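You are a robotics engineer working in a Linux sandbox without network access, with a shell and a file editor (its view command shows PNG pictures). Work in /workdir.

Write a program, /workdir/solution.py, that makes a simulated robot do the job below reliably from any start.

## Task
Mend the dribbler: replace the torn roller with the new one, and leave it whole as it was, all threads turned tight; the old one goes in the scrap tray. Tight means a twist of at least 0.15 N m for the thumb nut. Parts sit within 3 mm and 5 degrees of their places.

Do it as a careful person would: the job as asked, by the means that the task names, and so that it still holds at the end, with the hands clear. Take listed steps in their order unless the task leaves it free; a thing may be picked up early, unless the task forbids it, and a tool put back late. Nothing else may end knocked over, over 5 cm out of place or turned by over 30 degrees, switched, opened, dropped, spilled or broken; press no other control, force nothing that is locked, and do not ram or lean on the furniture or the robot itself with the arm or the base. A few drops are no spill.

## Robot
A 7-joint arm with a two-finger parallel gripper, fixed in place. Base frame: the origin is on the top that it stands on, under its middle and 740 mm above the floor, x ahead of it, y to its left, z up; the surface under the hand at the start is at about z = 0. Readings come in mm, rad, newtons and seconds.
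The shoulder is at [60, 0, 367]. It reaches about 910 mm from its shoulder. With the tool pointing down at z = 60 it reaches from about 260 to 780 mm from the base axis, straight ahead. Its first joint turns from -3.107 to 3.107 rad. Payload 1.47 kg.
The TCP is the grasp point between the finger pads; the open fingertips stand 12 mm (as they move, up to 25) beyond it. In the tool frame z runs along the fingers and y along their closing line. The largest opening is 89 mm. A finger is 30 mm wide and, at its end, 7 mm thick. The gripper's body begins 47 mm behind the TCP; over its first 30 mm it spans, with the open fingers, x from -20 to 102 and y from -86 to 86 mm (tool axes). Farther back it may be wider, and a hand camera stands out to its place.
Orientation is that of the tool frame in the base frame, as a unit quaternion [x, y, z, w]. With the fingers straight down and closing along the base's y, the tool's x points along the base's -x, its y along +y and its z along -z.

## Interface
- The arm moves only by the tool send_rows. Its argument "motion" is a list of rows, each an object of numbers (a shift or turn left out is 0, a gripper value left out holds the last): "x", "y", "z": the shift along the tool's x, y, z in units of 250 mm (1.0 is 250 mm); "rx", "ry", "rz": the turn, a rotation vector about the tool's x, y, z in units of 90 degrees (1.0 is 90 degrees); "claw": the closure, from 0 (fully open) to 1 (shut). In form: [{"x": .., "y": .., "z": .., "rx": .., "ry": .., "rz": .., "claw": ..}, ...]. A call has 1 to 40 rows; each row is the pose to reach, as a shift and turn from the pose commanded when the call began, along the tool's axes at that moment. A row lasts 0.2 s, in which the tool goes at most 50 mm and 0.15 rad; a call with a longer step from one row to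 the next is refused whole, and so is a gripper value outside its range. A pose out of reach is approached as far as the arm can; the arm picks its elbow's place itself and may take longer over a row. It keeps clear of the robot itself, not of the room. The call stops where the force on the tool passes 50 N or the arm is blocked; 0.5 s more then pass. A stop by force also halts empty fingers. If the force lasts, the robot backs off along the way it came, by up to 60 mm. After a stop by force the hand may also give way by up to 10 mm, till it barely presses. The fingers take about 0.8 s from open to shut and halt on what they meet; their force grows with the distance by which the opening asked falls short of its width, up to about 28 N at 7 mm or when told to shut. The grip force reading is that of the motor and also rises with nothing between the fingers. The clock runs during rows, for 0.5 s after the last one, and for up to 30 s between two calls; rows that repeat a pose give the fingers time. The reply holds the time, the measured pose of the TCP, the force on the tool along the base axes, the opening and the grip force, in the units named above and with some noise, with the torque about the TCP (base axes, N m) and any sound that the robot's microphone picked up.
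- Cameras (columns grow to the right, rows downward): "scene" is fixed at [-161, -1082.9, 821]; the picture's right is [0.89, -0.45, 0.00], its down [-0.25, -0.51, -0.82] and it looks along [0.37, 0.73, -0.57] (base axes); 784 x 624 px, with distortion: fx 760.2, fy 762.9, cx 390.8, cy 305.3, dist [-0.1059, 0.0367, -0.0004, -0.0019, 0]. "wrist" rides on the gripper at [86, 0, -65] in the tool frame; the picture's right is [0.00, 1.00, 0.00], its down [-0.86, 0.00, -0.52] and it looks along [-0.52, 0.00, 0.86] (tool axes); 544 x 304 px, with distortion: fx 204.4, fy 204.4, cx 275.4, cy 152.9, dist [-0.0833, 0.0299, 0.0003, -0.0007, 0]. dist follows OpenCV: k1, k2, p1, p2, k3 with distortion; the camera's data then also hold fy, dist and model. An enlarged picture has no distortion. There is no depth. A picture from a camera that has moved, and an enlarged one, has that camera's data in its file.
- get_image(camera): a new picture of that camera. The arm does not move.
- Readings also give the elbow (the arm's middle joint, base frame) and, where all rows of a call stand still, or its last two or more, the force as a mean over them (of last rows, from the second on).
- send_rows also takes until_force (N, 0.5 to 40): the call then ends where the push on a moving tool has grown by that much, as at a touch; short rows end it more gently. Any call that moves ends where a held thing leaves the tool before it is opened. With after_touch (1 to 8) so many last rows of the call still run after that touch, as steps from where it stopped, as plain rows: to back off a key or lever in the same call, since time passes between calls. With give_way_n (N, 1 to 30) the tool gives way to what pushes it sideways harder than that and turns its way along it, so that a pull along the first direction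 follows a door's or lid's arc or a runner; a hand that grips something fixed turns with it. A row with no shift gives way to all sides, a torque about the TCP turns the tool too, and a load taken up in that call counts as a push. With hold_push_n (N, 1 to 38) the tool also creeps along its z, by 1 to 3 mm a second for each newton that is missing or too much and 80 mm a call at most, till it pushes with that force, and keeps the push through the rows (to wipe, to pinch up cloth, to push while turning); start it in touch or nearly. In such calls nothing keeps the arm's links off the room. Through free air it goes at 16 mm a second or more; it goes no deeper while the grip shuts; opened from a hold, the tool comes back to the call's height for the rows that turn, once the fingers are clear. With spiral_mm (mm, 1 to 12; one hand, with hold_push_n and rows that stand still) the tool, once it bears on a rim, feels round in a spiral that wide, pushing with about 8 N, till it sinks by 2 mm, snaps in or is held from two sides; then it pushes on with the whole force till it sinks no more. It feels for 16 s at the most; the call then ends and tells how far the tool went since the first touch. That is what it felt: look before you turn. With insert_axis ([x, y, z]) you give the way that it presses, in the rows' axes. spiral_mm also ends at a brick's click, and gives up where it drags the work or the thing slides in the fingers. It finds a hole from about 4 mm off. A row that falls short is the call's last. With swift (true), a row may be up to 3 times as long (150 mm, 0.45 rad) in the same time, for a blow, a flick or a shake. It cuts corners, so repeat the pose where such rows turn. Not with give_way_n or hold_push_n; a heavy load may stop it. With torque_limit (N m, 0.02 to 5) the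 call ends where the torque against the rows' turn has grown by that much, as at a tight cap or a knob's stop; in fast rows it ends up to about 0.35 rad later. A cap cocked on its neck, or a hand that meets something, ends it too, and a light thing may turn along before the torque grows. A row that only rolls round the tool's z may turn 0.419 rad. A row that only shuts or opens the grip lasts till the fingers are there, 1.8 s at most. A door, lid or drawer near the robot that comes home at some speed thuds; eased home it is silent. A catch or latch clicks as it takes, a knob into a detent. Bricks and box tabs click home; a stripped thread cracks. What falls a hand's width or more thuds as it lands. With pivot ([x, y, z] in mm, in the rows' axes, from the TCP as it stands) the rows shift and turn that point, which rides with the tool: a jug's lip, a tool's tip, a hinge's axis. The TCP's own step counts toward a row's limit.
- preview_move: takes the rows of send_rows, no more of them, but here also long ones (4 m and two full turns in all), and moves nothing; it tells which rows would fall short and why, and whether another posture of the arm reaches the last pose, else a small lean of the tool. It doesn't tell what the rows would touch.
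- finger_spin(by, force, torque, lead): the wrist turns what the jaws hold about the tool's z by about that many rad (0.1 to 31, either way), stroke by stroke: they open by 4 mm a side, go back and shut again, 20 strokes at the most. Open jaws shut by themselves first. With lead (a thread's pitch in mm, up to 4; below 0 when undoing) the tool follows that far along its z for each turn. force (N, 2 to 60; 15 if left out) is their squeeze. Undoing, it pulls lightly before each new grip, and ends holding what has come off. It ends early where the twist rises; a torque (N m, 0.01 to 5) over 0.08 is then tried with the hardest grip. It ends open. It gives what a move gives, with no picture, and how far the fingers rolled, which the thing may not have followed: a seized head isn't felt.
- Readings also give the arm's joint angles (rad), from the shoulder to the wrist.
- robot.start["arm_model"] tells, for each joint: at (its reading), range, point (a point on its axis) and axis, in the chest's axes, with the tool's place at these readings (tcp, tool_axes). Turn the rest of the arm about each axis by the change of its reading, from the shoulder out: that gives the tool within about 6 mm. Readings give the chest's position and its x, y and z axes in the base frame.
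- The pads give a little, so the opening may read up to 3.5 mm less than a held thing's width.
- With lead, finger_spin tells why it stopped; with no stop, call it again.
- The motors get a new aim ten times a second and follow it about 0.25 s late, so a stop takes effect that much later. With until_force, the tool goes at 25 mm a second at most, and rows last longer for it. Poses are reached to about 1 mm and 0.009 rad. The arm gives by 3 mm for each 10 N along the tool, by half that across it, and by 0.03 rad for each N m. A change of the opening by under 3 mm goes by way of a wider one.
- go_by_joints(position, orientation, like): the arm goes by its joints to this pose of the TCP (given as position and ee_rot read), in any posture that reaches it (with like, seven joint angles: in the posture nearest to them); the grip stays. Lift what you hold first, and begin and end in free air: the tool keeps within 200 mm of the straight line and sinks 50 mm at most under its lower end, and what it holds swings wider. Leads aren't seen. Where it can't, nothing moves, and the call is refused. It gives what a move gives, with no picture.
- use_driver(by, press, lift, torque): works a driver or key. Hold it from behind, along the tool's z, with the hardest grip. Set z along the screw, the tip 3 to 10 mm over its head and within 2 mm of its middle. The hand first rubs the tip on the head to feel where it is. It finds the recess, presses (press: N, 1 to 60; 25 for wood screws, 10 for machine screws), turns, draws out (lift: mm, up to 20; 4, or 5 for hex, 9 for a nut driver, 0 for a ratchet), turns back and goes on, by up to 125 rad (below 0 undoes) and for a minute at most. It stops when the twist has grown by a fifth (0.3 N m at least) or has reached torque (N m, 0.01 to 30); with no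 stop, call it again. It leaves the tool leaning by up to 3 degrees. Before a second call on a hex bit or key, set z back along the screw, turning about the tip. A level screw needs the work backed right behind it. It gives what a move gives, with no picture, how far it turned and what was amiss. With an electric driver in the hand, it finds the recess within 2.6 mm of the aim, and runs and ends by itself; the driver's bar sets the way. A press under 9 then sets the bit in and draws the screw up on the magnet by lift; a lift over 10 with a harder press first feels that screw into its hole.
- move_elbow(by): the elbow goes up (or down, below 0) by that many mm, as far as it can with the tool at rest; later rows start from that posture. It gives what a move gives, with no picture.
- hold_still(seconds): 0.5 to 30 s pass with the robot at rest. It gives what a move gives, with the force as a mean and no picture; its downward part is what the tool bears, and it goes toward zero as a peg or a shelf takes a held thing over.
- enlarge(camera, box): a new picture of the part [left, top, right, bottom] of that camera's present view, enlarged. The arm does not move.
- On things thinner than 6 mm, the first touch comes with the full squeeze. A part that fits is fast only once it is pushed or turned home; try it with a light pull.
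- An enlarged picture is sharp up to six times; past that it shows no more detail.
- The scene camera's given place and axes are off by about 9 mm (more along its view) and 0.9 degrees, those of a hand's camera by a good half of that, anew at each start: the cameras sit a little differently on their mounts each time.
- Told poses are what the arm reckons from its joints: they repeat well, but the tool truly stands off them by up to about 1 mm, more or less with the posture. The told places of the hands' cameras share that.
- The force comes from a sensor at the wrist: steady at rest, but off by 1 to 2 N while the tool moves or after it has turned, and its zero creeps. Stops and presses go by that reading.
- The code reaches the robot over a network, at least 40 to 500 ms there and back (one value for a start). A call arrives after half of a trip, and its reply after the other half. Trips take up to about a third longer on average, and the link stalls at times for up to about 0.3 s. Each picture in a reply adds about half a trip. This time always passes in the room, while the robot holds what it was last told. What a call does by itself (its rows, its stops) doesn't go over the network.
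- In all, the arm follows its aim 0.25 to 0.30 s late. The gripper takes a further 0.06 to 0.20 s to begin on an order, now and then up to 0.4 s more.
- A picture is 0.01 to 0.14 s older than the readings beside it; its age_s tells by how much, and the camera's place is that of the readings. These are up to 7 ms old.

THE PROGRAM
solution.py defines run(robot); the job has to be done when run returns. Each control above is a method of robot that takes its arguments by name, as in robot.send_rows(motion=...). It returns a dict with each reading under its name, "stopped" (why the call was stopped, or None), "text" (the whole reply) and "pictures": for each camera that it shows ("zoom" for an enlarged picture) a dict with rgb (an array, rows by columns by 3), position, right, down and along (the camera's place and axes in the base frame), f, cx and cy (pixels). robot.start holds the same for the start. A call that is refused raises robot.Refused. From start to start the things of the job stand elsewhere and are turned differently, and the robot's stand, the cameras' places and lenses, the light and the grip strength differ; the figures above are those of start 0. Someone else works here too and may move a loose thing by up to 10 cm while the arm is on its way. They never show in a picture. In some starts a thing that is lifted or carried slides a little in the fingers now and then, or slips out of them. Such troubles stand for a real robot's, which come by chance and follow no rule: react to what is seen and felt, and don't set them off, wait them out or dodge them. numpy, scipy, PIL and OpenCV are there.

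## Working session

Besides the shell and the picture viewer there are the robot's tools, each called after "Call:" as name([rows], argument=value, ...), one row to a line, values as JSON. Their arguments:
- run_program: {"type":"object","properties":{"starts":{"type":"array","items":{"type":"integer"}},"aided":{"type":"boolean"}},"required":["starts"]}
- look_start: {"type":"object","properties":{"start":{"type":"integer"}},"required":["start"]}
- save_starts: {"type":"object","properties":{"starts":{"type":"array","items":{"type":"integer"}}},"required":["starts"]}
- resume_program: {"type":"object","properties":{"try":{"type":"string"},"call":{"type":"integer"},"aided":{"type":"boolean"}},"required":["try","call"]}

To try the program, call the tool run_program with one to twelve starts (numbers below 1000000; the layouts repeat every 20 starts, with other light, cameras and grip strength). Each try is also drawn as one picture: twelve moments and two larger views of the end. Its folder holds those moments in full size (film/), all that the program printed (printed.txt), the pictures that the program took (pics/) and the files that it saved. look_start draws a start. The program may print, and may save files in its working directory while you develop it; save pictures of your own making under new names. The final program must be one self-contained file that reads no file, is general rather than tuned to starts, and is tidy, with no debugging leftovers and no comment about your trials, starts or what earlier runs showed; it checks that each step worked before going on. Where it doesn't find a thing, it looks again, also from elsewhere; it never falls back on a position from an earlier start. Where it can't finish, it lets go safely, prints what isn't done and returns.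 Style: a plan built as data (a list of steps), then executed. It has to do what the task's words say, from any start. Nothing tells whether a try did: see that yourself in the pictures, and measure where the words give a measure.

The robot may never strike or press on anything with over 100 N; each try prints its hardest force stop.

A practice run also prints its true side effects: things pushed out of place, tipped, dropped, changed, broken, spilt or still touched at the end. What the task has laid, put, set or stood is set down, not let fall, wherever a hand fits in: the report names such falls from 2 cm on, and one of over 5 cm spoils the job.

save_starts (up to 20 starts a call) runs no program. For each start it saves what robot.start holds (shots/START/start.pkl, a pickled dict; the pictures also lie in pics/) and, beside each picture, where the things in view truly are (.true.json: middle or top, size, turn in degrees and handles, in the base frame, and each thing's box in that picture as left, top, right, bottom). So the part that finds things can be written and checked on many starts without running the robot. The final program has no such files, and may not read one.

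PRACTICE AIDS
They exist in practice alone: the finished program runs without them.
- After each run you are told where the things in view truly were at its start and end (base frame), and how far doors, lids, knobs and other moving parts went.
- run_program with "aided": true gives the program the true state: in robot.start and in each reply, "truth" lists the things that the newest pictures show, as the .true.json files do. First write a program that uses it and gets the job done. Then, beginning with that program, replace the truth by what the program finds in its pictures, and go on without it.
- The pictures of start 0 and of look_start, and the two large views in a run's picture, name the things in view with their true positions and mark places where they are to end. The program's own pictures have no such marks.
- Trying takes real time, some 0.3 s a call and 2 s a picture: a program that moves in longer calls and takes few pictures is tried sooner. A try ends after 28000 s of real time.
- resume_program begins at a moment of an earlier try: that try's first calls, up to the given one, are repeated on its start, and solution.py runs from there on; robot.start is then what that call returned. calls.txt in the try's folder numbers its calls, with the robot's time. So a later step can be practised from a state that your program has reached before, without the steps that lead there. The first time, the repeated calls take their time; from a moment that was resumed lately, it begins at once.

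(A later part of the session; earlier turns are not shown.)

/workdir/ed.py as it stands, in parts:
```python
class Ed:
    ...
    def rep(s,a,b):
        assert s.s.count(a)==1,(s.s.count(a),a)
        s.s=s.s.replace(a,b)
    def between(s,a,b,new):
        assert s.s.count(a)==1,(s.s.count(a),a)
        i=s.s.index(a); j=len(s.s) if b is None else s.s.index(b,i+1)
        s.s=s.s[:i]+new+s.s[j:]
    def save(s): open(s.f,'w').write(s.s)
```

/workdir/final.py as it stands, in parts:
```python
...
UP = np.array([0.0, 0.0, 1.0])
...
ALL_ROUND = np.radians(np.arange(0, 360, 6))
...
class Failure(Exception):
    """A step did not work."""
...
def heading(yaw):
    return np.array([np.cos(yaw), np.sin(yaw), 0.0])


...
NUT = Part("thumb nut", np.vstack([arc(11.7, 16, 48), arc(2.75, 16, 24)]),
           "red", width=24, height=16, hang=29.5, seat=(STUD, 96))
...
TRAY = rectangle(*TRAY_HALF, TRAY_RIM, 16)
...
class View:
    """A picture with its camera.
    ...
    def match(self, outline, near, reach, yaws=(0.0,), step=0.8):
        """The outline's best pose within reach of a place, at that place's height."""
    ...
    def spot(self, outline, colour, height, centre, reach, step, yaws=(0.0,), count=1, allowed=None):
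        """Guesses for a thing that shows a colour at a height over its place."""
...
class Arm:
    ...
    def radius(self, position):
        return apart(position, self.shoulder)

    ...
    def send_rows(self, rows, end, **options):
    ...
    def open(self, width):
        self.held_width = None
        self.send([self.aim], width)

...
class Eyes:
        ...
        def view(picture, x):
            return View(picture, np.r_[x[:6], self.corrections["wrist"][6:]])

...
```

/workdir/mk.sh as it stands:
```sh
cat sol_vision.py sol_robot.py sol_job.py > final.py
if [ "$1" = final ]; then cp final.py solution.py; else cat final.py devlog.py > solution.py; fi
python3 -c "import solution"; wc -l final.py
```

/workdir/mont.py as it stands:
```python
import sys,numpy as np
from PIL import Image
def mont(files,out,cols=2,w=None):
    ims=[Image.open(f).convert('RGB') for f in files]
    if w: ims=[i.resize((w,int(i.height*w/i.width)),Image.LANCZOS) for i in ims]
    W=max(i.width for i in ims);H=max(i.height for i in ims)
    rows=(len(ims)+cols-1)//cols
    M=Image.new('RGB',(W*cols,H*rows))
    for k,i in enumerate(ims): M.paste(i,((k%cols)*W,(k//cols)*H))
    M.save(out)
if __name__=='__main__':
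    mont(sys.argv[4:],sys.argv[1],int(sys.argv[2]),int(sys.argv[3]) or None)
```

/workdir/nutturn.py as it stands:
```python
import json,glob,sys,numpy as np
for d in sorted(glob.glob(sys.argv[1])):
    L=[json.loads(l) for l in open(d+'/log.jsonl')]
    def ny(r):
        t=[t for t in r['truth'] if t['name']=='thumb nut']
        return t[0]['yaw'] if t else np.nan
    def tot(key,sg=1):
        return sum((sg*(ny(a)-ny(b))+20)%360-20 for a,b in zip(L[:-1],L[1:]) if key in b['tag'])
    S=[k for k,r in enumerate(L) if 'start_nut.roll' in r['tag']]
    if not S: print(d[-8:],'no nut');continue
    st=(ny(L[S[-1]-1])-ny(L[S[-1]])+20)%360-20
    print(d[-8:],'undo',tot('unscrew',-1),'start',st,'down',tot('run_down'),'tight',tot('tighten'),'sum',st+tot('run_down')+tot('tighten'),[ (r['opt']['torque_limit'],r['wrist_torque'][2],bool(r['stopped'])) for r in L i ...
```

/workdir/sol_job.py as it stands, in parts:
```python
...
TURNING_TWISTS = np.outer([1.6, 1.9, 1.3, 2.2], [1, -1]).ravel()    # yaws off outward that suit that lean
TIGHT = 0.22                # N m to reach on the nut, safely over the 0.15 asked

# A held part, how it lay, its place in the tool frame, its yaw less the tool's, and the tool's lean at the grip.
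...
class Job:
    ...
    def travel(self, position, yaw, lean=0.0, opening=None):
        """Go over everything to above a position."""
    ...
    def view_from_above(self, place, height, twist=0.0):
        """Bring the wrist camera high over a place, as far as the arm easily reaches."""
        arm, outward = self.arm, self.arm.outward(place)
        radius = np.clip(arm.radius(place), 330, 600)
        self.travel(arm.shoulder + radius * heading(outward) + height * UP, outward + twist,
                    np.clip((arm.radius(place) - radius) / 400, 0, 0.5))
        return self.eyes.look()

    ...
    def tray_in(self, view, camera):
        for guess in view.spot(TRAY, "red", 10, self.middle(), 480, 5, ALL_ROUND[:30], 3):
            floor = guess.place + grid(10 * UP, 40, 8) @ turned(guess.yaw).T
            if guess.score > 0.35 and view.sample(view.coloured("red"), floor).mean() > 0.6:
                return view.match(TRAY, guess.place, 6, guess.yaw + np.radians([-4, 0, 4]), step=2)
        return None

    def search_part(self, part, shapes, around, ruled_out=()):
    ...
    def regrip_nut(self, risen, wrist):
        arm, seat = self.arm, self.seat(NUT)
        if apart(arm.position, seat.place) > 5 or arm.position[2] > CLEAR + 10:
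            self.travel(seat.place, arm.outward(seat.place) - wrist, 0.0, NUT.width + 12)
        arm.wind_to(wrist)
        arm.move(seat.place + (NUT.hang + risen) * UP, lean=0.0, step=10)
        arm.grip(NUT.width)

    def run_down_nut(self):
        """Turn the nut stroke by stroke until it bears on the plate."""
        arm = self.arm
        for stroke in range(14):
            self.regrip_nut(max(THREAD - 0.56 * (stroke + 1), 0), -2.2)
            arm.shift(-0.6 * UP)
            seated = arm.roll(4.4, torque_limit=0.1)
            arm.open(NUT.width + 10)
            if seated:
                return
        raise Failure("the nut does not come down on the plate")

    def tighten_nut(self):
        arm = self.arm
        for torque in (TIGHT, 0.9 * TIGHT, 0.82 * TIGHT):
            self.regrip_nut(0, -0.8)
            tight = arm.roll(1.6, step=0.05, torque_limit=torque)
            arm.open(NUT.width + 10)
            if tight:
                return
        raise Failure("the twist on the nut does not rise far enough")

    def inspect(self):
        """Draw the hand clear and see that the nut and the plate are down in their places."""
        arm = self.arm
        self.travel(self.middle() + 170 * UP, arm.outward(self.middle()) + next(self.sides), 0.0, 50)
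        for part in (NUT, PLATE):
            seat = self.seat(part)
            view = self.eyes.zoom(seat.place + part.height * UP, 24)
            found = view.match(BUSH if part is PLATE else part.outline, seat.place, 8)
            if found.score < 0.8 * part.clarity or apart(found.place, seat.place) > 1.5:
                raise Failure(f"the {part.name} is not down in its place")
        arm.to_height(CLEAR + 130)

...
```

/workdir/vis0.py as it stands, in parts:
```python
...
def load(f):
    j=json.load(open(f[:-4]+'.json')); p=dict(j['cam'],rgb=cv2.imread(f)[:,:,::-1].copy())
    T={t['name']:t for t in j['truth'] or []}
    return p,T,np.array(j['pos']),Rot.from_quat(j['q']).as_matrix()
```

```bash
cd /workdir; ls runs/024_start238 | grep -E 'p14[0-9]'; grep -E '^14[0-9] ' runs/024_start238/match.txt; grep -E '^(2[0-9]|3[0-9]) ' runs/024_start238/match.txt | head -20; cat sol_vision.py
```

```text
p142_scrap.find_tray.search.view_from_above.look.json
p142_scrap.find_tray.search.view_from_above.look.png
p148_scrap.find_tray.search.view_from_above.look.json
p148_scrap.find_tray.search.view_from_above.look.png
142 64 near [231.8  93.8   0. ] d [ 1.2 -1.1] yaw 119.0 q 0.62
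148 64 near [236.8  93.8   0. ] d [-1.6  0.3] yaw 119.3 q 0.61
23 72 near [ 418.2 -105.1   96. ] d [ 1.  -0.9] yaw 0.0 q 0.75
23 80 near [384.6 -70.8  91. ] d [ 1. -1.] yaw 0.0 q 0.90
23 72 near [ 418.2 -105.1   96. ] d [-2.1 -3.4] yaw 0.0 q 0.80
23 80 near [384.6 -70.8  91. ] d [-2.  -3.6] yaw 0.0 q 0.70
23 72 near [ 418.2 -105.1   96. ] d [ 1.4 -1.2] yaw 0.0 q 0.78
23 80 near [384.6 -70.8  91. ] d [ 1.2 -1.3] yaw 0.0 q 0.84
23 72 near [ 418.2 -105.1   96. ] d [ 2.1 -4.7] yaw 0.0 q 0.90
23 80 near [384.6 -70.8  91. ] d [ 2.  -4.6] yaw 0.0 q 0.84
23 72 near [ 418.6 -108.4   96. ] d [-0.  0.] yaw 0.0 q 0.76
23 80 near [385.  -74.1  91. ] d [ 0. -0.] yaw 0.0 q 0.90
23 72 near [ 418.6 -108.4   96. ] d [-0.2  0. ] yaw 0.0 q 0.80
23 80 near [385.  -74.1  91. ] d [-0.2 -0.1] yaw 0.0 q 0.72
23 72 near [ 418.6 -108.4   96. ] d [ 0.3 -0.1] yaw 0.0 q 0.78
23 80 near [385.  -74.1  91. ] d [ 0.1 -0.1] yaw 0.0 q 0.84
23 72 near [ 418.6 -108.4   96. ] d [0.1 0.1] yaw 0.0 q 0.90
23 80 near [385.  -74.1  91. ] d [0.1 0.3] yaw 0.0 q 0.84
23 80 near [516.6  20.2   0. ] d [-51.5  31.1] yaw -32.8 q 0.56
23 80 near [516.6  20.2   0. ] d [-50.7  32.7] yaw -32.7 q 0.71
23 64 near [216.8  83.8   0. ] d [-0.3 -0.1] yaw 117.7 q 0.91
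26 80 near [ 339.3 -193.7    0. ] d [-0.8  0.2] yaw 0.0 q 0.98
"""Mend the dribbler: take it apart, scrap the torn roller, fit the new one, build it up again.

Lengths are in mm and angles in rad, in the base frame. A part's place is the foot of its bore.
"""
from collections import namedtuple
from dataclasses import dataclass, replace
from itertools import cycle

import cv2
import numpy as np
from scipy import ndimage
from scipy.optimize import least_squares, minimize
from scipy.spatial.transform import Rotation

UP = np.array([0.0, 0.0, 1.0])
FLAT = np.array([1.0, 1.0, 0.0])
ALL_ROUND = np.radians(np.arange(0, 360, 6))

Pose = namedtuple("Pose", "place yaw")
Sighting = namedtuple("Sighting", "place yaw score")
Lie = namedtuple("Lie", "shape place yaw")      # how and where a loose part lies


class Failure(Exception):
    """A step did not work."""


# ---------------------------------------------------------------- geometry

def wrap(angle):
    return (angle + np.pi) % (2 * np.pi) - np.pi


def heading(yaw):
    return np.array([np.cos(yaw), np.sin(yaw), 0.0])


def bearing(vector):
    return np.arctan2(vector[1], vector[0])


def apart(a, b):
    """Distance over the table."""
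    return np.linalg.norm((a - b) * FLAT, axis=-1)


def turned(yaw):
    return Rotation.from_rotvec(yaw * UP).as_matrix()


def tool_axes(yaw, lean=0.0):
    """Fingers down with the camera's side toward yaw; lean tips them toward that side."""
    return turned(yaw) @ np.diag([1.0, -1.0, -1.0]) @ Rotation.from_rotvec([0, lean, 0]).as_matrix()


def within(points, pose, half):
    """Whether points lie over a rectangle of the given half sides."""
    return np.all(abs((points - pose.place) @ turned(pose.yaw))[..., :2] < half, axis=-1)


def grid(centre, reach, step):
    """A level square of points around the centre."""
    ticks = np.arange(-(reach // step), reach // step + 1) * step
    x, y = np.meshgrid(ticks, ticks, indexing="ij")
    return centre + np.stack([x, y, 0 * x], axis=-1)


# An outline is a list of points on a thing's edges, each with the edge's direction and a bulge:
# the flank of a cylinder is given by its axis, and appears that far to the side.

def arc(radius, z, count, x=0.0, span=2 * np.pi):
    a = (np.arange(count) + 0.5 - count / 2) * span / count
    return np.c_[x + radius * np.cos(a), radius * np.sin(a), z + 0 * a, -np.sin(a), np.cos(a), 0 * a, 0 * a]


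def line(start, end, count=16, bulge=0.0):
    start, way = np.array(start, float), np.subtract(end, start)
    along = (np.arange(count)[:, None] + 0.5) / count
    return np.c_[start + along * way, np.tile([*way / np.linalg.norm(way), bulge], (count, 1))]


def rectangle(half_x, half_y, z, corner, x=0.0):
    a, b = half_x - corner, half_y - corner
    return np.vstack([line([x - a, s * half_y, z], [x + a, s * half_y, z]) for s in (1, -1)]
                     + [line([x + s * half_x, -b, z], [x + s * half_x, b, z]) for s in (1, -1)])


def tipped(outline, angle, lift, x=0.0):
    """An outline turned about y, so that its x side goes down, then shifted."""
    turn = Rotation.from_rotvec([0, angle, 0]).as_matrix()
    return np.c_[outline[:, :3] @ turn.T + [x, 0, lift], outline[:, 3:6] @ turn.T, outline[:, 6]]


def lying(*pieces):
    """Cylinders on one level axis, each given by its radius and the x of its ends."""
    edges = []
    for radius, start, end in pieces:
        edges += [arc(radius, -x, int(radius * 1.5), span=2.2) for x in (start, end)]
        edges += [line([0, 0, -start], [0, 0, -end], int(end - start), side * radius) for side in (1, -1)]
    return tipped(np.vstack(edges), -np.pi / 2, max(pieces)[0])


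# ---------------------------------------------------------------- the things of the job

@dataclass(frozen=True, eq=False)
class Part:
    """A part, or the shape that it has when it lies the wrong way up."""
    name: str
    outline: np.ndarray
    colour: str
    width: float            # between the fingers
    height: float
    hang: float             # the TCP's height over the part's foot in an upright grip
    seat: tuple             # its place on the dribbler: along from the shaft, and height
    length: float = 0.0     # how far it runs toward its yaw, unless it is round
    clarity: float = 0.5    # the least agreement of its outline with a picture
    corner_at: float = 0.0  # where the corners of slanted fingers go, toward its yaw
    turn: float = np.pi / 2  # the turn that takes it toward upright

    def yaws(self, degrees):
        """Changes of yaw to try, up to so many degrees either way."""
        return np.radians(np.arange(-degrees, degrees + 1, 3) if self.length else [0])


STUD = 48.0                 # from the shaft to the stud
PIN_TOP = 104.0             # height of the shaft and the stud
PITCH = 0.8
THREAD = 4.8                # the nut's way down the stud
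BUSH = np.vstack([arc(10, 15, 32), arc(7.3, 15, 24), arc(3.2, 15, 24)])
SLAB = np.vstack([arc(2.8, 0, 24, STUD), arc(12.5, 0, 20, STUD, np.pi)]
                 + [line([12, y, 0], [STUD, y, 0]) for y in (12.5, -12.5)])
UNDERSIDE = np.vstack([SLAB, arc(3.2, 0, 24), arc(-12.5, 0, 20, span=np.pi)])
ROLLER_END = np.vstack([arc(10, 54, 32), arc(5.7, 56, 24), arc(3.15, 56, 24)])

NUT = Part("thumb nut", np.vstack([arc(11.7, 16, 48), arc(2.75, 16, 24)]),
           "red", width=24, height=16, hang=29.5, seat=(STUD, 96))
PLATE = Part("side plate", np.vstack([BUSH, tipped(SLAB, 0, 5)]),
             "pale", width=20, height=15, hang=31, seat=(0, 91), length=STUD)
GEAR = Part("drive gear", np.vstack([arc(18.9, 8.5, 40), arc(7.5, 13, 20), arc(3.2, 13, 24)]),
            "pale", width=37, height=13, hang=24.5, seat=(0, 77), clarity=0.4)
TORN = Part("torn roller", ROLLER_END, "pale", width=20, height=56, hang=59, seat=(0, 21))
NEW = Part("new roller", ROLLER_END, "blue", width=20, height=56, hang=59, seat=(0, 21))

# The other ways in which a part can lie. One on its side has its foot toward its yaw.
FALLEN = {
    NUT: [replace(NUT, outline=np.vstack([arc(11.7, 10, 48), arc(7.5, 16, 24), arc(3.2, 16, 24)]), hang=25.5),
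          replace(NUT, outline=lying((11.7, -5, 5), (7.3, 8, 11)), height=24, length=6, clarity=0.4,
                  corner_at=-4),
          replace(NUT, outline=tipped(NUT.outline, -0.93, 6, 8.8), height=22, length=1, corner_at=-2, turn=0.93)],
    GEAR: [replace(GEAR, outline=np.vstack([arc(18.9, 13, 40), arc(3.2, 13, 24)]), corner_at=3),
           replace(GEAR, outline=lying((19, -4, 4.5), (7.5, -8.5, -4)), height=38, hang=33, length=1, corner_at=-8)],
    PLATE: [replace(PLATE, outline=tipped(UNDERSIDE, slope, lift), width=25, hang=27, corner_at=8, turn=1.92)
            for slope, lift in ((0, 15), (0.19, 16.5))],
    **{roller: [replace(roller, outline=lying((10, -16, 36)), height=20, hang=26, length=30, corner_at=4)]
       for roller in (TORN, NEW)},
}

BOARD_HALF, BOARD_TOP = (75, 50), 11.5
BOARD = rectangle(*BOARD_HALF, BOARD_TOP, 6, x=25 - STUD)    # around the stud's foot
TRAY_HALF, TRAY_FLOOR, TRAY_RIM = (66, 56), 4.0, 30.0
TRAY = rectangle(*TRAY_HALF, TRAY_RIM, 16)
LEAFLET_HALF, LEAFLET_DEPTH, LEAFLET_TOP = 213, 193, np.array([0, 153, 263])     # from its lower edge's middle
LEAFLET = np.vstack([line([-LEAFLET_HALF, 0, 0], [LEAFLET_HALF, 0, 0], 32)]
                    + [line([x, 0, 0], LEAFLET_TOP + [x, 0, 0], 24) for x in (-LEAFLET_HALF, LEAFLET_HALF)])


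def board_of(dribbler):
    return Pose(dribbler.place + 25 * heading(dribbler.yaw), dribbler.yaw)


# ---------------------------------------------------------------- pictures

def camera_axes(picture):
    return np.array([picture["right"], picture["down"], picture["along"]], float)


class View:
    """A picture with its camera.

    The correction is a shift and a turn of the camera in its own axes, then a shift in the base frame.
    """

    def __init__(self, picture, correction):
        axes = camera_axes(picture)
        self.picture = picture
        self.position = picture["position"] + correction[:3] @ axes + correction[6:]
        self.axes = Rotation.from_rotvec(correction[3:6]).as_matrix() @ axes
        self.focal = np.array([picture["f"], picture.get("fy", picture["f"])])
        self.centre = np.array([picture["cx"], picture["cy"]])
        self.distortion = picture.get("dist", np.zeros(5))
        self.size = np.array(picture["rgb"].shape[1::-1])

    def project(self, points):
        local = (points - self.position) @ self.axes.T
        depth = np.maximum(local[..., 2], 1e-3)
        x, y = np.clip(local[..., 0] / depth, -3, 3), np.clip(local[..., 1] / depth, -3, 3)
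        k1, k2, p1, p2, k3 = self.distortion
        r = x * x + y * y
        bent = [x * k + 2 * p1 * x * y + p2 * (r + 2 * x * x), y * k + p1 * (r + 2 * y * y) + 2 * p2 * x * y]
        return np.stack(bent, axis=-1) * self.focal + self.centre

    def scale(self, point):
        """Pixels per mm at a point."""
        return self.focal[0] / max((point - self.position) @ self.axes[2], 50.0)

    def shows(self, points):
        pixels = self.project(points)
        return np.all((pixels > 1) & (pixels < self.size - 2), axis=-1)

    def sample(self, image, points):
        """The image's values where a two-dimensional array of points appears."""
        pixels = self.project(points).astype(np.float32)
        return cv2.remap(image.astype(np.float32, copy=False), pixels[..., 0], pixels[..., 1], cv2.INTER_LINEAR)

    def coloured(self, colour):
        """Mask of a colour, judged against the dark grey table that fills the picture's darker part."""
        rgb = cv2.GaussianBlur(self.picture["rgb"].astype(np.float32), (0, 0), 0.8) + 5
        level = rgb.max(axis=2)
        table = np.median(rgb[level <= np.percentile(level, 45)], axis=0)
        r, g, b = np.moveaxis(rgb * table.mean() / table, 2, 0)
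        return {"red": (r - g > 0.2 * r + 8) & (g - b < 0.45 * (r - g)),
                "blue": b - r > 0.3 * b + 8,
                "pale": level > 1.2 * table.max()}[colour]

    def edges(self, blur, power=1.0):
        """Edge directions as doubled angles; with power 1 all clear edges count alike."""
        image = cv2.GaussianBlur(np.sqrt(self.picture["rgb"].astype(np.float32) + 8), (0, 0), max(blur, 1.0))
        gx, gy = cv2.Sobel(image, -1, 1, 0), cv2.Sobel(image, -1, 0, 1)
        energy = (gx * gx + gy * gy).sum(axis=2)
        doubled = np.dstack([(gx * gx - gy * gy).sum(axis=2), (2 * gx * gy).sum(axis=2)])
        return (doubled / ((energy + 9 * np.median(energy) + 1e-4) ** power)[..., None]).astype(np.float32)

    def agreement(self, edges, outline, places, axes):
        """How well the outline lies on the picture's edges at each of the places."""
        points, ways = outline[:, :3] @ axes.T, outline[:, 3:6] @ axes.T
        aside = np.cross(ways, places.mean(axis=0) + points - self.position)
        points = points + outline[:, 6:] * aside / np.linalg.norm(aside, axis=1, keepdims=True)
        scores = []
        for batch in np.array_split(places, len(places) // 4000 + 1):
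            spots = batch[:, None] + points
            way = self.project(spots + 0.1 * ways) - self.project(spots)
            angle = 2 * np.arctan2(way[..., 1], way[..., 0])
            found = self.sample(edges, spots)
            scores.append(-(found[..., 0] * np.cos(angle) + found[..., 1] * np.sin(angle)).mean(axis=1))
        return np.concatenate(scores)

    def guesses(self, outline, places, yaws, blur, count):
        """The best few poses of an outline that lie well apart."""
        if not len(places):
            return []
        edges = self.edges(blur)
        scores = np.array([self.agreement(edges, outline, places, turned(yaw)) for yaw in yaws])
        best, found = scores.max(axis=0), []
        while len(found) < count and best.max() > 0:
            i = best.argmax()
            found.append(Sighting(places[i], yaws[scores[:, i].argmax()], best[i]))
            best[apart(places, places[i]) < 20] = 0
        return found

    def match(self, outline, near, reach, yaws=(0.0,), step=0.8):
        """The outline's best pose within reach of a place, at that place's height."""
        blur = 0.55 * step * self.scale(near + outline[:, :3].mean(axis=0))
        first = self.guesses(outline, grid(near, reach, step).reshape(-1, 3), yaws, blur, 1)
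        if not first:
            return Sighting(near, yaws[0], 0.0)
        sharp = self.edges(blur * 2 / 3, 0.7)

        def pose(x):
            return first[0].place + [x[0], x[1], 0], first[0].yaw + (x[2] / 30 if len(x) > 2 else 0)

        def misfit(x):
            place, yaw = pose(x)
            return -self.agreement(sharp, outline, place[None], turned(yaw))[0]

        place, yaw = pose(descend(misfit, 2 if len(yaws) == 1 else 3, step / 2))
        return Sighting(place, yaw, self.agreement(self.edges(blur), outline, place[None], turned(yaw))[0])

    def identify(self, shapes, near, reach):
        """How a part lies near a place, if it does: the shape that accounts for the most of the sharp edges."""
        sharp, tried = self.edges(0.3 * self.scale(near), 0.6), []
        for shape in shapes:
            place, yaw, _ = self.match(shape.outline, near, reach, ALL_ROUND if shape.length else [0.0], 1.6)
            tried.append((shape, self.match(shape.outline, place, 2, yaw + shape.yaws(3))))
            if shape.length:
                far_end = place + shape.length * heading(yaw)
                tried.append((shape, self.match(shape.outline, far_end, 11, yaw + np.pi + shape.yaws(3))))
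        merits = [self.agreement(sharp, shape.outline, found.place[None], turned(found.yaw))[0]
                  * np.sqrt(len(shape.outline)) for shape, found in tried]
        shape, found = tried[np.argmax(merits)]
        return Lie(shape, found.place, found.yaw) if found.score > shape.clarity else None

    def spot(self, outline, colour, height, centre, reach, step, yaws=(0.0,), count=1, allowed=None):
        """Guesses for a thing that shows a colour at a height over its place."""
        places = grid(centre, reach, step)
        mask = ndimage.binary_dilation(self.coloured(colour), iterations=2)
        places = places[self.sample(mask, places + height * UP) > 0.5]
        if allowed:
            places = places[allowed(places)]
        return self.guesses(outline, places, yaws, 0.5 * step * self.scale(centre), count)


class Views(View):
    """Several pictures of one place, judged together."""

    def __init__(self, views):
        self.views = views
        self.scale = views[0].scale

    def edges(self, blur, power=1.0):
        return [view.edges(blur, power) for view in self.views]

    def agreement(self, edges, outline, places, axes):
        return np.mean([view.agreement(own, outline, places, axes) for view, own in zip(self.views, edges)], axis=0)


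def descend(cost, count, step):
    """The nearest minimum of a cost of some numbers, starting from zero."""
    simplex = np.vstack([np.zeros(count), step * np.eye(count)])
    return minimize(cost, simplex[0], method="Nelder-Mead",
                    options=dict(initial_simplex=simplex, xatol=0.02, fatol=1e-3)).x
```

```bash
cd /workdir; python3 mont.py m.png 2 800 runs/024_start238/p142*.png runs/017_start238/p187*.png runs/024_start238/p006*.png runs/024_start238/p008*.png
```

```text
(no output)
```

View /workdir/m.png

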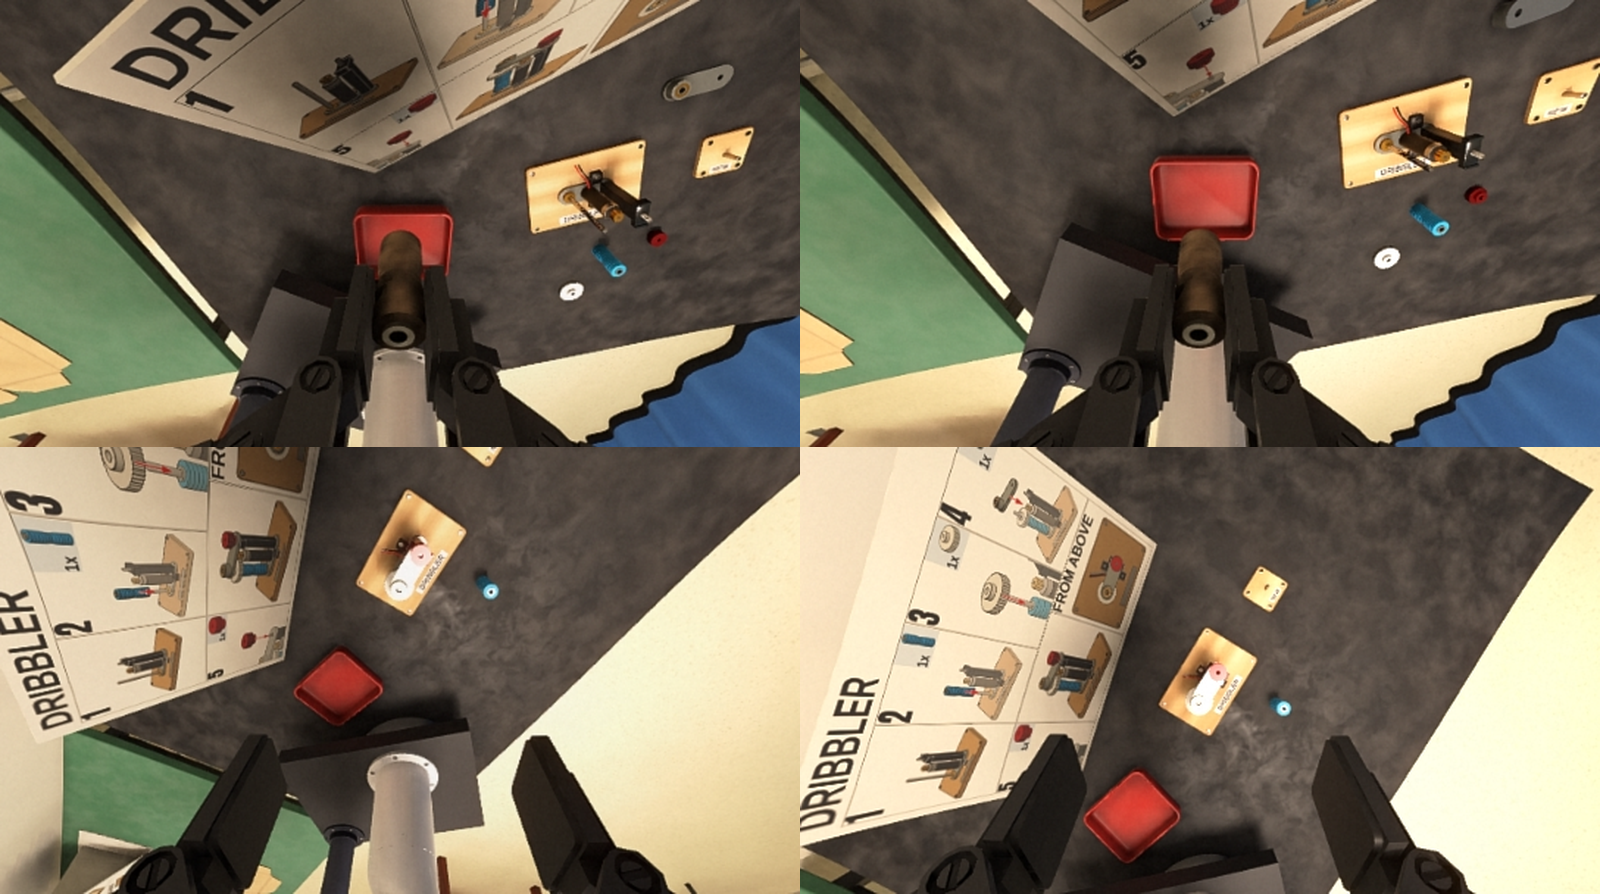

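```bash
cd /workdir; cat > solution.py <<'E'
import numpy as np
def run(robot):
    def ny(r): return [t['yaw'] for t in r['truth'] if t['name']=='thumb nut']
    def roll(a,**k):
        r=robot.send_rows(motion=[{'rz':a/(np.pi/2)}],**k); return r
    def still(): 
        r=robot.send_rows(motion=[{}]*3); return r
    r=still(); print('start',r['wrist_torque'],ny(r),r['grip_width'],r['joint angles'][6]); print(r['text'][:900])
    for i in range(28):
        r=roll(0.04); s=still()
        print(i,'Tz',r['wrist_torque'][2],s['wrist_torque'][2],ny(s),s['grip_width'],s['joint angles'][6],[l for l in r['text'].split('\n') if 'heard' in l or 'sound' in l])
    r=robot.send_rows(motion=[{'claw':0.6}]); print('open',r['wrist_torque'],ny(r))
    for i in range(6): print(robot.hold_still(seconds=0.5)['wrist_torque'])
E
python3 nutturn.py 'runs/024*' | cut -c1-110; python3 nutturn.py 'runs/017*' | cut -c1-110;  grep -E '^27[2-5] ' runs/024_start232/calls.txt
python3 - <<'E'
import glob,re,numpy as np
q=[]
for f in glob.glob('/workdir/runs/0[12][479]*/match.txt'):
    for l in open(f):
        if l.split()[1]=='64': q.append((float(l.split()[-1]),f.split('/')[-2],l.split()[0]))
print(len(q),sorted(q)[:40],np.median([x[0] for x in q]))
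E
```

```text
start219 undo 2378.0 start 246.0 down 1920.0 tight 16.0 sum 2182.0 [(0.22, -0.18, True)]
start232 undo 2372.0 start 246.0 down 1917.0 tight 16.0 sum 2179.0 [(0.22, -0.18, True)]
start238 undo 2372.0 start 255.0 down 1906.0 tight 22.0 sum 2183.0 [(0.22, -0.16, True)]
start403 undo 2373.0 start 262.0 down 1896.0 tight 21.0 sum 2179.0 [(0.22, -0.09, True)]
start405 undo 2371.0 start 251.0 down 1912.0 tight 17.0 sum 2180.0 [(0.22, -0.14, True)]
start406 undo 2373.0 start 170.0 down 372.0 tight 1649.0 sum 2191.0 [(0.22, 0.0, False), (0.198, 0.0, False), 
start408 undo 2372.0 start 254.0 down 1912.0 tight 17.0 sum 2183.0 [(0.22, -0.11, True)]
start411 undo 2372.0 start 246.0 down 1916.0 tight 19.0 sum 2181.0 [(0.22, -0.17, True)]
start200 undo 2372.0 start 251.0 down 1912.0 tight 17.0 sum 2180.0 [(0.22, -0.07, True)]
start204 undo 2372.0 start 247.0 down 1910.0 tight 23.0 sum 2180.0 [(0.22, -0.13, True)]
start210 undo 2372.0 start 263.0 down 1898.0 tight 23.0 sum 2184.0 [(0.22, -0.14, True)]
start221 undo 2373.0 start 252.0 down 1911.0 tight 18.0 sum 2181.0 [(0.22, -0.18, True)]
start223 undo 2373.0 start 249.0 down 1910.0 tight 22.0 sum 2181.0 [(0.22, -0.1, True)]
start226 undo 2372.0 start 253.0 down 1916.0 tight 18.0 sum 2187.0 [(0.22, 0.23, False), (0.198, -0.12, True)]
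start228 undo 2371.0 start 224.0 down 1938.0 tight 22.0 sum 2184.0 [(0.22, -0.09, True)]
start231 undo 2371.0 start 249.0 down 1912.0 tight 18.0 sum 2179.0 [(0.22, -0.17, True)]
start232 no nut
start233 undo 2372.0 start 249.0 down 1914.0 tight 19.0 sum 2182.0 [(0.22, -0.16, True)]
start236 undo 2372.0 start 249.0 down 1914.0 tight 20.0 sum 2183.0 [(0.22, -0.17, True)]
start238 no nut
272 393.3 s send_rows
273 394.1 s send_rows
274 395.3 s send_rows
275 399.3 s send_rows
100 [(0.61, '024_start238', '148'), (0.61, '024_start238', '166'), (0.62, '024_start238', '142'), (0.62, '024_start238', '154'), (0.62, '024_start238', '160'), (0.62, '024_start238', '172'), (0.76, '014_start138', '140'), (0.76, '024_start408', '144'), (0.79, '017_start238', '187'), (0.81, '014_start108', '140'), (0.82, '014_start108', '146'), (0.82, '014_start124', '140'), (0.83, '017_start204', '142'), (0.86, '024_start403', '166'), (0.87, '014_start138', '21'), (0.87, '017_start228', '150'), (0.87, '024_start232', '142'), (0.88, '017_start226', '23'), (0.88, '017_start228', '23'), (0.89, '014_start101', '21'), (0.89, '014_start103', '21'), (0.89, '024_start408', '23'), (0.9, '014_start101', '148'), (0.9, '014_start103', '148'), (0.9, '014_start108', '21'), (0.9, '014_start117', '26'), (0.9, '017_start238', '23'), (0.91, '014_start101', '140'), (0.91, '014_start103', '140'), (0.91, '014_start111', '148'), (0.91, '017_start204', '23'), (0.91, '017_start223', '23'), (0.91, '017_start226', '150'), (0.91, '017_start228', '158'), (0.91, '017_start233', '23'), (0.91, '024_start219', '149'), (0.91, '024_start238', '23'), (0.91, '024_start403', '174'), (0.91, '024_start406', '30'), (0.92, '014_start106', '21')] 0.92
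```

Call:
resume_program(try="024_start232", call=274, aided=true)

```text
start 232: the program ran to its end; ended at 460 s after 64 calls; force stops 0; side effects: none; picture: runs/025_start232/film.png
truly, at the start (base frame, mm): new roller middle [515.0, -347.0, 28.0], turned -136.0 degrees; drive gear middle [421.0, -251.0, 84.0], turned -45.0 degrees; side plate middle [438.0, -268.0, 98.0], turned -45.0 degrees; thumb nut middle [455.0, -285.0, 104.0], turned -45.0 degrees; torn roller middle [421.0, -251.0, 49.0], turned -45.0 degrees; scrap tray top [218.0, -231.0, 4.0], turned -29.0 degrees; scrap tray middle [218.0, -231.0, 15.0], turned -29.0 degrees; leaflet middle [636.0, -185.0, 133.0], turned -40.0 degrees
truly, at the end (base frame, mm): new roller middle [421.0, -251.0, 49.0], turned -144.0 degrees; drive gear middle [421.0, -251.0, 84.0], turned -45.0 degrees; side plate middle [438.0, -268.0, 98.0], turned -45.0 degrees; thumb nut middle [455.0, -285.0, 104.0], turned 119.0 degrees; torn roller middle [218.0, -230.0, 32.0], turned -54.0 degrees; scrap tray top [218.0, -231.0, 4.0], turned -29.0 degrees; leaflet middle [636.0, -185.0, 133.0], turned -40.0 degrees; scrap tray middle [218.0, -231.0, 15.0], turned -29.0 degrees
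start [0.24, 0.14, 0.01] [145.0] 24.0 -0.684
time: 396.5
position: [454.1, -285.0, 125.6]
ee_rot: [0.999, 0.041, 0.001, -0.001]
contact_force: [0.6, 0.8, -0.4]
mean force: [0.48, 0.68, -0.23]
wrist_torque: [0.24, 0.14, 0.01]
grip_width: 24.0
gripper_force: 27.1
joint angles: [-0.686, 0.389, 0.058, 2.182, -0.037, 0.571, -0.684]
elbow: [184.9, -98.9, 618.1]
joints allow a turn about the tool's z of: [4.538, -2.967]
chest position: [0.0, -0.0, 367.0]
chest axes: [[1.0, 0.0, 0.0], [0.0, 1.0, 0.0], [0.0, 0.0, 1.0]]
0 Tz 0.1 0.02 [143.0] 24.0 -0.644 []
1 Tz 0.12 0.05 [141.0] 24.0 -0.609 []
2 Tz 0.07 0.03 [138.0] 24.0 -0.572 []
3 Tz 0.11 0.04 [137.0] 24.0 -0.541 []
4 Tz 0.09 0.07 [134.0] 24.0 -0.501 []
5 Tz 0.11 0.04 [133.0] 23.7 -0.463 []
6 Tz 0.17 0.04 [132.0] 23.7 -0.428 []
7 Tz 0.1 0.11 [131.0] 23.7 -0.393 []
8 Tz 0.18 0.12 [130.0] 24.0 -0.354 []
9 Tz 0.15 0.11 [129.0] 24.0 -0.321 []
10 Tz 0.16 0.11 [127.0] 24.0 -0.281 []
11 Tz 0.18 0.05 [127.0] 24.0 -0.251 []
12 Tz 0.11 0.05 [127.0] 24.0 -0.211 []
13 Tz 0.15 0.01 [127.0] 24.0 -0.176 []
14 Tz 0.14 0.07 [126.0] 24.0 -0.145 []
15 Tz 0.21 0.07 [126.0] 23.7 -0.103 []
16 Tz 0.15 0.02 [125.0] 24.0 -0.065 []
17 Tz 0.23 0.09 [125.0] 24.0 -0.028 []
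18 Tz 0.26 0.05 [124.0] 24.0 0.007 []
19 Tz 0.19 0.1 [122.0] 24.0 0.044 []
20 Tz 0.18 0.05 [122.0] 24.0 0.079 []
21 Tz 0.2 0.13 [121.0] 24.0 0.113 []
22 Tz 0.21 0.08 [121.0] 24.0 0.147 []
23 Tz 0.18 0.05 [121.0] 24.0 0.183 []
24 Tz 0.16 0.03 [120.0] 23.7 0.222 []
25 Tz 0.19 0.1 [120.0] 24.0 0.26 []
26 Tz 0.21 0.06 [120.0] 24.0 0.29 []
27 Tz 0.1 0.09 [119.0] 24.0 0.335 []
open [0.04, 0.08, 0.0] [119.0]
[0.04, 0.06, 0.0]
[0.07, 0.03, 0.0]
[0.08, 0.04, 0.0]
[0.04, 0.03, 0.0]
[0.07, 0.07, 0.0]
[0.09, 0.05, 0.0]
```

```bash
cd /workdir; cat > solution.py <<'E'
import numpy as np
def run(robot):
    def ny(r): return [t['yaw'] for t in r['truth'] if t['name']=='thumb nut']
    def roll(a,n,**k): return robot.send_rows(motion=[{'rz':a*(i+1)/n/(np.pi/2)} for i in range(n)],**k)
    def heard(r): return [l for l in r['text'].split('\n') if 'heard' in l or 'sound' in l]
    def regrip():
        r=robot.send_rows(motion=[{'claw':0.62}]); r=roll(-0.8-r['joint angles'][6],6); return robot.send_rows(motion=[{'claw':1.0}])
    for L in (0.08,0.1,0.12,0.14,0.15,0.16,0.18,0.2,0.22,0.24,0.26,0.3):
        g=regrip(); r=roll(0.8,40,torque_limit=L)
        print(L,'rolled %.2f'%(r['joint angles'][6]-g['joint angles'][6]),'Tz',g['wrist_torque'][2],r['wrist_torque'][2],ny(g),ny(r),r['grip_width'],(r['stopped'] or '')[:17],heard(r))
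    for n in (40,20,10,5,5,5):
        g=regrip(); r=roll(1.6,n)
        print('free',n,'Tz',g['wrist_torque'][2],r['wrist_torque'][2],ny(g),ny(r),r['grip_width'],heard(r))
    for L in (0.08,0.1,0.12,0.14,0.16,0.18,0.2,0.22,0.24,0.26):
        g=regrip(); r=roll(-0.6,30,torque_limit=L)
        print('undo',L,'rolled %.2f'%(r['joint angles'][6]-g['joint angles'][6]),'Tz',g['wrist_torque'][2],r['wrist_torque'][2],ny(g),ny(r),r['grip_width'],(r['stopped'] or '')[:17],heard(r))
    r=robot.send_rows(motion=[{'claw':0.6}])
E
```

```text
(no output)
```

Call:
resume_program(try="024_start232", call=274, aided=true)

```text
start 232: the program ran to its end; ended at 594 s after 113 calls; force stops 0; side effects: none; picture: runs/026_start232/film.png
truly, at the start (base frame, mm): new roller middle [515.0, -347.0, 28.0], turned -136.0 degrees; drive gear middle [421.0, -251.0, 84.0], turned -45.0 degrees; side plate middle [438.0, -268.0, 98.0], turned -45.0 degrees; thumb nut middle [455.0, -285.0, 104.0], turned -45.0 degrees; torn roller middle [421.0, -251.0, 49.0], turned -45.0 degrees; scrap tray top [218.0, -231.0, 4.0], turned -29.0 degrees; scrap tray middle [218.0, -231.0, 15.0], turned -29.0 degrees; leaflet middle [636.0, -185.0, 133.0], turned -40.0 degrees
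truly, at the end (base frame, mm): new roller middle [421.0, -251.0, 49.0], turned -144.0 degrees; drive gear middle [421.0, -251.0, 84.0], turned -45.0 degrees; side plate middle [438.0, -268.0, 98.0], turned -45.0 degrees; thumb nut middle [455.0, -285.0, 104.0], turned 121.0 degrees; torn roller middle [218.0, -230.0, 32.0], turned -54.0 degrees; scrap tray top [218.0, -231.0, 4.0], turned -29.0 degrees; leaflet middle [636.0, -185.0, 133.0], turned -40.0 degrees; scrap tray middle [218.0, -231.0, 15.0], turned -29.0 degrees
0.08 rolled 0.01 Tz 0.03 -0.07 [145.0] [144.0] 24.0 stopped in row 2: []
0.1 rolled 0.06 Tz 0.0 -0.01 [145.0] [141.0] 24.0 stopped in row 4: []
0.12 rolled 0.02 Tz -0.01 -0.03 [141.0] [140.0] 24.0 stopped in row 3: []
0.14 rolled 0.05 Tz 0.02 -0.09 [140.0] [137.0] 23.7 stopped in row 4: []
0.15 rolled 0.03 Tz 0.04 -0.1 [137.0] [135.0] 24.0 stopped in row 3: []
0.16 rolled 0.06 Tz 0.05 -0.07 [135.0] [131.0] 24.0 stopped in row 5: []
0.18 rolled 0.02 Tz 0.02 -0.13 [131.0] [130.0] 24.0 stopped in row 3: []
0.2 rolled 0.02 Tz -0.02 -0.17 [130.0] [128.0] 24.0 stopped in row 3: []
0.22 rolled 0.04 Tz -0.07 -0.11 [128.0] [126.0] 24.0 stopped in row 3: []
0.24 rolled 0.02 Tz 0.03 -0.15 [126.0] [125.0] 24.0 stopped in row 3: []
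0.26 rolled 0.09 Tz -0.05 -0.13 [125.0] [122.0] 24.0 stopped in row 7: []
0.3 rolled 0.15 Tz 0.06 -0.16 [123.0] [119.0] 24.0 stopped in row 10 []
free 40 Tz 0.07 0.02 [119.0] [116.0] 24.0 []
free 20 Tz -0.01 0.06 [116.0] [115.0] 23.7 []
free 10 Tz -0.06 0.14 [115.0] [114.0] 23.7 []
free 5 Tz 0.08 0.03 [114.0] [114.0] 23.7 []
free 5 Tz -0.03 0.02 [114.0] [113.0] 23.7 []
free 5 Tz 0.11 0.07 [113.0] [113.0] 23.7 []
undo 0.08 rolled -0.00 Tz -0.04 -0.05 [113.0] [113.0] 23.7 stopped in row 2: []
undo 0.1 rolled -0.01 Tz -0.01 0.13 [113.0] [113.0] 24.0 stopped in row 2: []
undo 0.12 rolled -0.01 Tz -0.06 0.16 [113.0] [113.0] 24.0 stopped in row 2: []
undo 0.14 rolled -0.01 Tz 0.01 0.19 [113.0] [113.0] 24.0 stopped in row 3: []
undo 0.16 rolled -0.01 Tz -0.09 0.19 [113.0] [113.0] 24.0 stopped in row 3: []
undo 0.18 rolled -0.02 Tz -0.05 0.15 [113.0] [113.0] 24.0 stopped in row 3: []
undo 0.2 rolled -0.01 Tz -0.01 0.17 [113.0] [113.0] 24.0 stopped in row 2: []
undo 0.22 rolled -0.03 Tz -0.01 0.11 [113.0] [113.0] 23.7 stopped in row 3: []
undo 0.24 rolled -0.54 Tz -0.09 -0.07 [113.0] [117.0] 24.0  []
undo 0.26 rolled -0.54 Tz -0.02 -0.1 [117.0] [121.0] 24.0  []
```

```bash
cd /workdir; cat > e12.py <<'E'
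from ed import Ed
e=Ed('sol_job.py')
e.rep('''TIGHT = 0.22                # N m to reach on the nut, safely over the 0.15 asked
''','''TIGHTENING = (0.22, 0.27)   # N m to reach on the nut, in turn
PROOF = 0.2                 # N m that the nut must then bear, safely over the 0.15 asked
''')
e.rep('''        self.travel(arm.shoulder + radius * heading(outward) + height * UP, outward + twist,
                    np.clip((arm.radius(place) - radius) / 400, 0, 0.5))
''','''        lean = np.clip((arm.radius(place) - radius) / 400, -0.35, 0.5) * np.cos(twist)
        self.travel(arm.shoulder + radius * heading(outward) + height * UP, outward + twist, lean)
''')
e.rep('''                return view.match(TRAY, guess.place, 6, guess.yaw + np.radians([-4, 0, 4]), step=2)
        return None
''','''                tray = view.match(TRAY, guess.place, 6, guess.yaw + np.radians([-4, 0, 4]), step=2)
                if tray.score > 0.7:
                    return tray
        return None
''')
e.rep('''seated = arm.roll(4.4, torque_limit=0.1)''','''seated = arm.roll(4.4, torque_limit=0.13)''')
e.between('''    def tighten_nut(self):''','''    def inspect(self):''','''    def twist_nut(self, angle, torque):
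        """Turn the nut slowly with a fresh grip; tell whether the twist rose to a torque within an angle."""
        self.regrip_nut(0, -0.4)
        reached = self.arm.roll(angle, step=0.02, torque_limit=torque)
        self.arm.open(NUT.width + 10)
        return reached

    def tighten_nut(self):
        for torque in TIGHTENING:
            self.twist_nut(0.78, torque)
        if not self.twist_nut(0.16, PROOF):
            self.run_down_nut()
            raise Failure("the nut still gave way under the twist")

''')
e.save()
E
cat ed.py; python3 e12.py; grep -n -A22 'def twist_nut' sol_job.py; sh mk.sh
python3 - <<'E'
# scene-camera tray scores on saved starts
import pickle,glob,numpy as np,json
import final as F
q=[]
for d in sorted(glob.glob('shots/*/start.pkl'))[:24]:
    s=pickle.load(open(d,'rb'))
    v=F.View(s['pictures']['scene'],np.zeros(9))
    t=json.load(open(glob.glob(d.replace('start.pkl','pics/*scene.true.json'))[0]))
    t=t if isinstance(t,list) else t.get('things',t)
    tr=[x for x in t if 'tray' in x['name']]
    if not tr: print(d,'no tray');continue
    c=np.r_[(tr[0].get('centre') or tr[0]['top'])[:2],0]
    g=v.spot(F.TRAY,'red',10,c,100,5,F.ALL_ROUND[:30],3)
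    if g:
        m=v.match(F.TRAY,g[0].place,6,g[0].yaw+np.radians([-4,0,4]),step=2); print(d,round(g[0].score,2),round(m.score,2),np.round(m.place-c))
E
```

```text
class Ed:
    def __init__(s,f): s.f=f; s.s=open(f).read()
    def rep(s,a,b):
        assert s.s.count(a)==1,(s.s.count(a),a)
        s.s=s.s.replace(a,b)
    def between(s,a,b,new):
        assert s.s.count(a)==1,(s.s.count(a),a)
        i=s.s.index(a); j=len(s.s) if b is None else s.s.index(b,i+1)
        s.s=s.s[:i]+new+s.s[j:]
    def save(s): open(s.f,'w').write(s.s)
634:    def twist_nut(self, angle, torque):
635-        """Turn the nut slowly with a fresh grip; tell whether the twist rose to a torque within an angle."""
636-        self.regrip_nut(0, -0.4)
637-        reached = self.arm.roll(angle, step=0.02, torque_limit=torque)
638-        self.arm.open(NUT.width + 10)
639-        return reached
640-
641-    def tighten_nut(self):
642-        for torque in TIGHTENING:
643-            self.twist_nut(0.78, torque)
644-        if not self.twist_nut(0.16, PROOF):
645-            self.run_down_nut()
646-            raise Failure("the nut still gave way under the twist")
647-
648-    def inspect(self):
649-        """Draw the hand clear and see that the nut and the plate are down in their places."""
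650-        arm = self.arm
651-        self.travel(self.middle() + 170 * UP, arm.outward(self.middle()) + next(self.sides), 0.0, 50)
652-        for part in (NUT, PLATE):
653-            seat = self.seat(part)
654-            view = self.eyes.zoom(seat.place + part.height * UP, 24)
655-            found = view.match(BUSH if part is PLATE else part.outline, seat.place, 8)
656-            if found.score < 0.8 * part.clarity or apart(found.place, seat.place) > 1.5:
1373 final.py
shots/0/start.pkl 0.29 0.32 [ 12. -79.   0.]
shots/1/start.pkl 0.91 0.96 [-8.  3.  0.]
shots/10/start.pkl 0.9 0.96 [-7.  2.  0.]
shots/11/start.pkl 0.91 0.93 [-21.   1.   0.]
shots/12/start.pkl 0.93 0.96 [-6. -4.  0.]
shots/13/start.pkl 0.89 0.92 [ 6. 31.  0.]
shots/14/start.pkl 0.91 0.93 [-0.  4.  0.]
shots/15/start.pkl 0.92 0.97 [ 2. -2.  0.]
shots/16/start.pkl 0.89 0.93 [12. 39.  0.]
shots/17/start.pkl 0.91 0.92 [-12.  29.   0.]
shots/18/start.pkl 0.48 0.45 [-20. -23.   0.]
shots/19/start.pkl 0.94 0.97 [0. 4. 0.]
shots/2/start.pkl 0.92 0.96 [ 6. -2.  0.]
shots/3/start.pkl 0.94 0.97 [ 1. 13.  0.]
shots/4/start.pkl 0.93 0.95 [1. 4. 0.]
shots/5/start.pkl 0.94 0.96 [-7. -2.  0.]
shots/6/start.pkl 0.95 0.97 [-18. -22.   0.]
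shots/7/start.pkl 0.9 0.93 [ 12. -13.   0.]
shots/8/start.pkl 0.88 0.9 [-21.   7.   0.]
shots/9/start.pkl 0.89 0.88 [ 15. -24.   0.]
```

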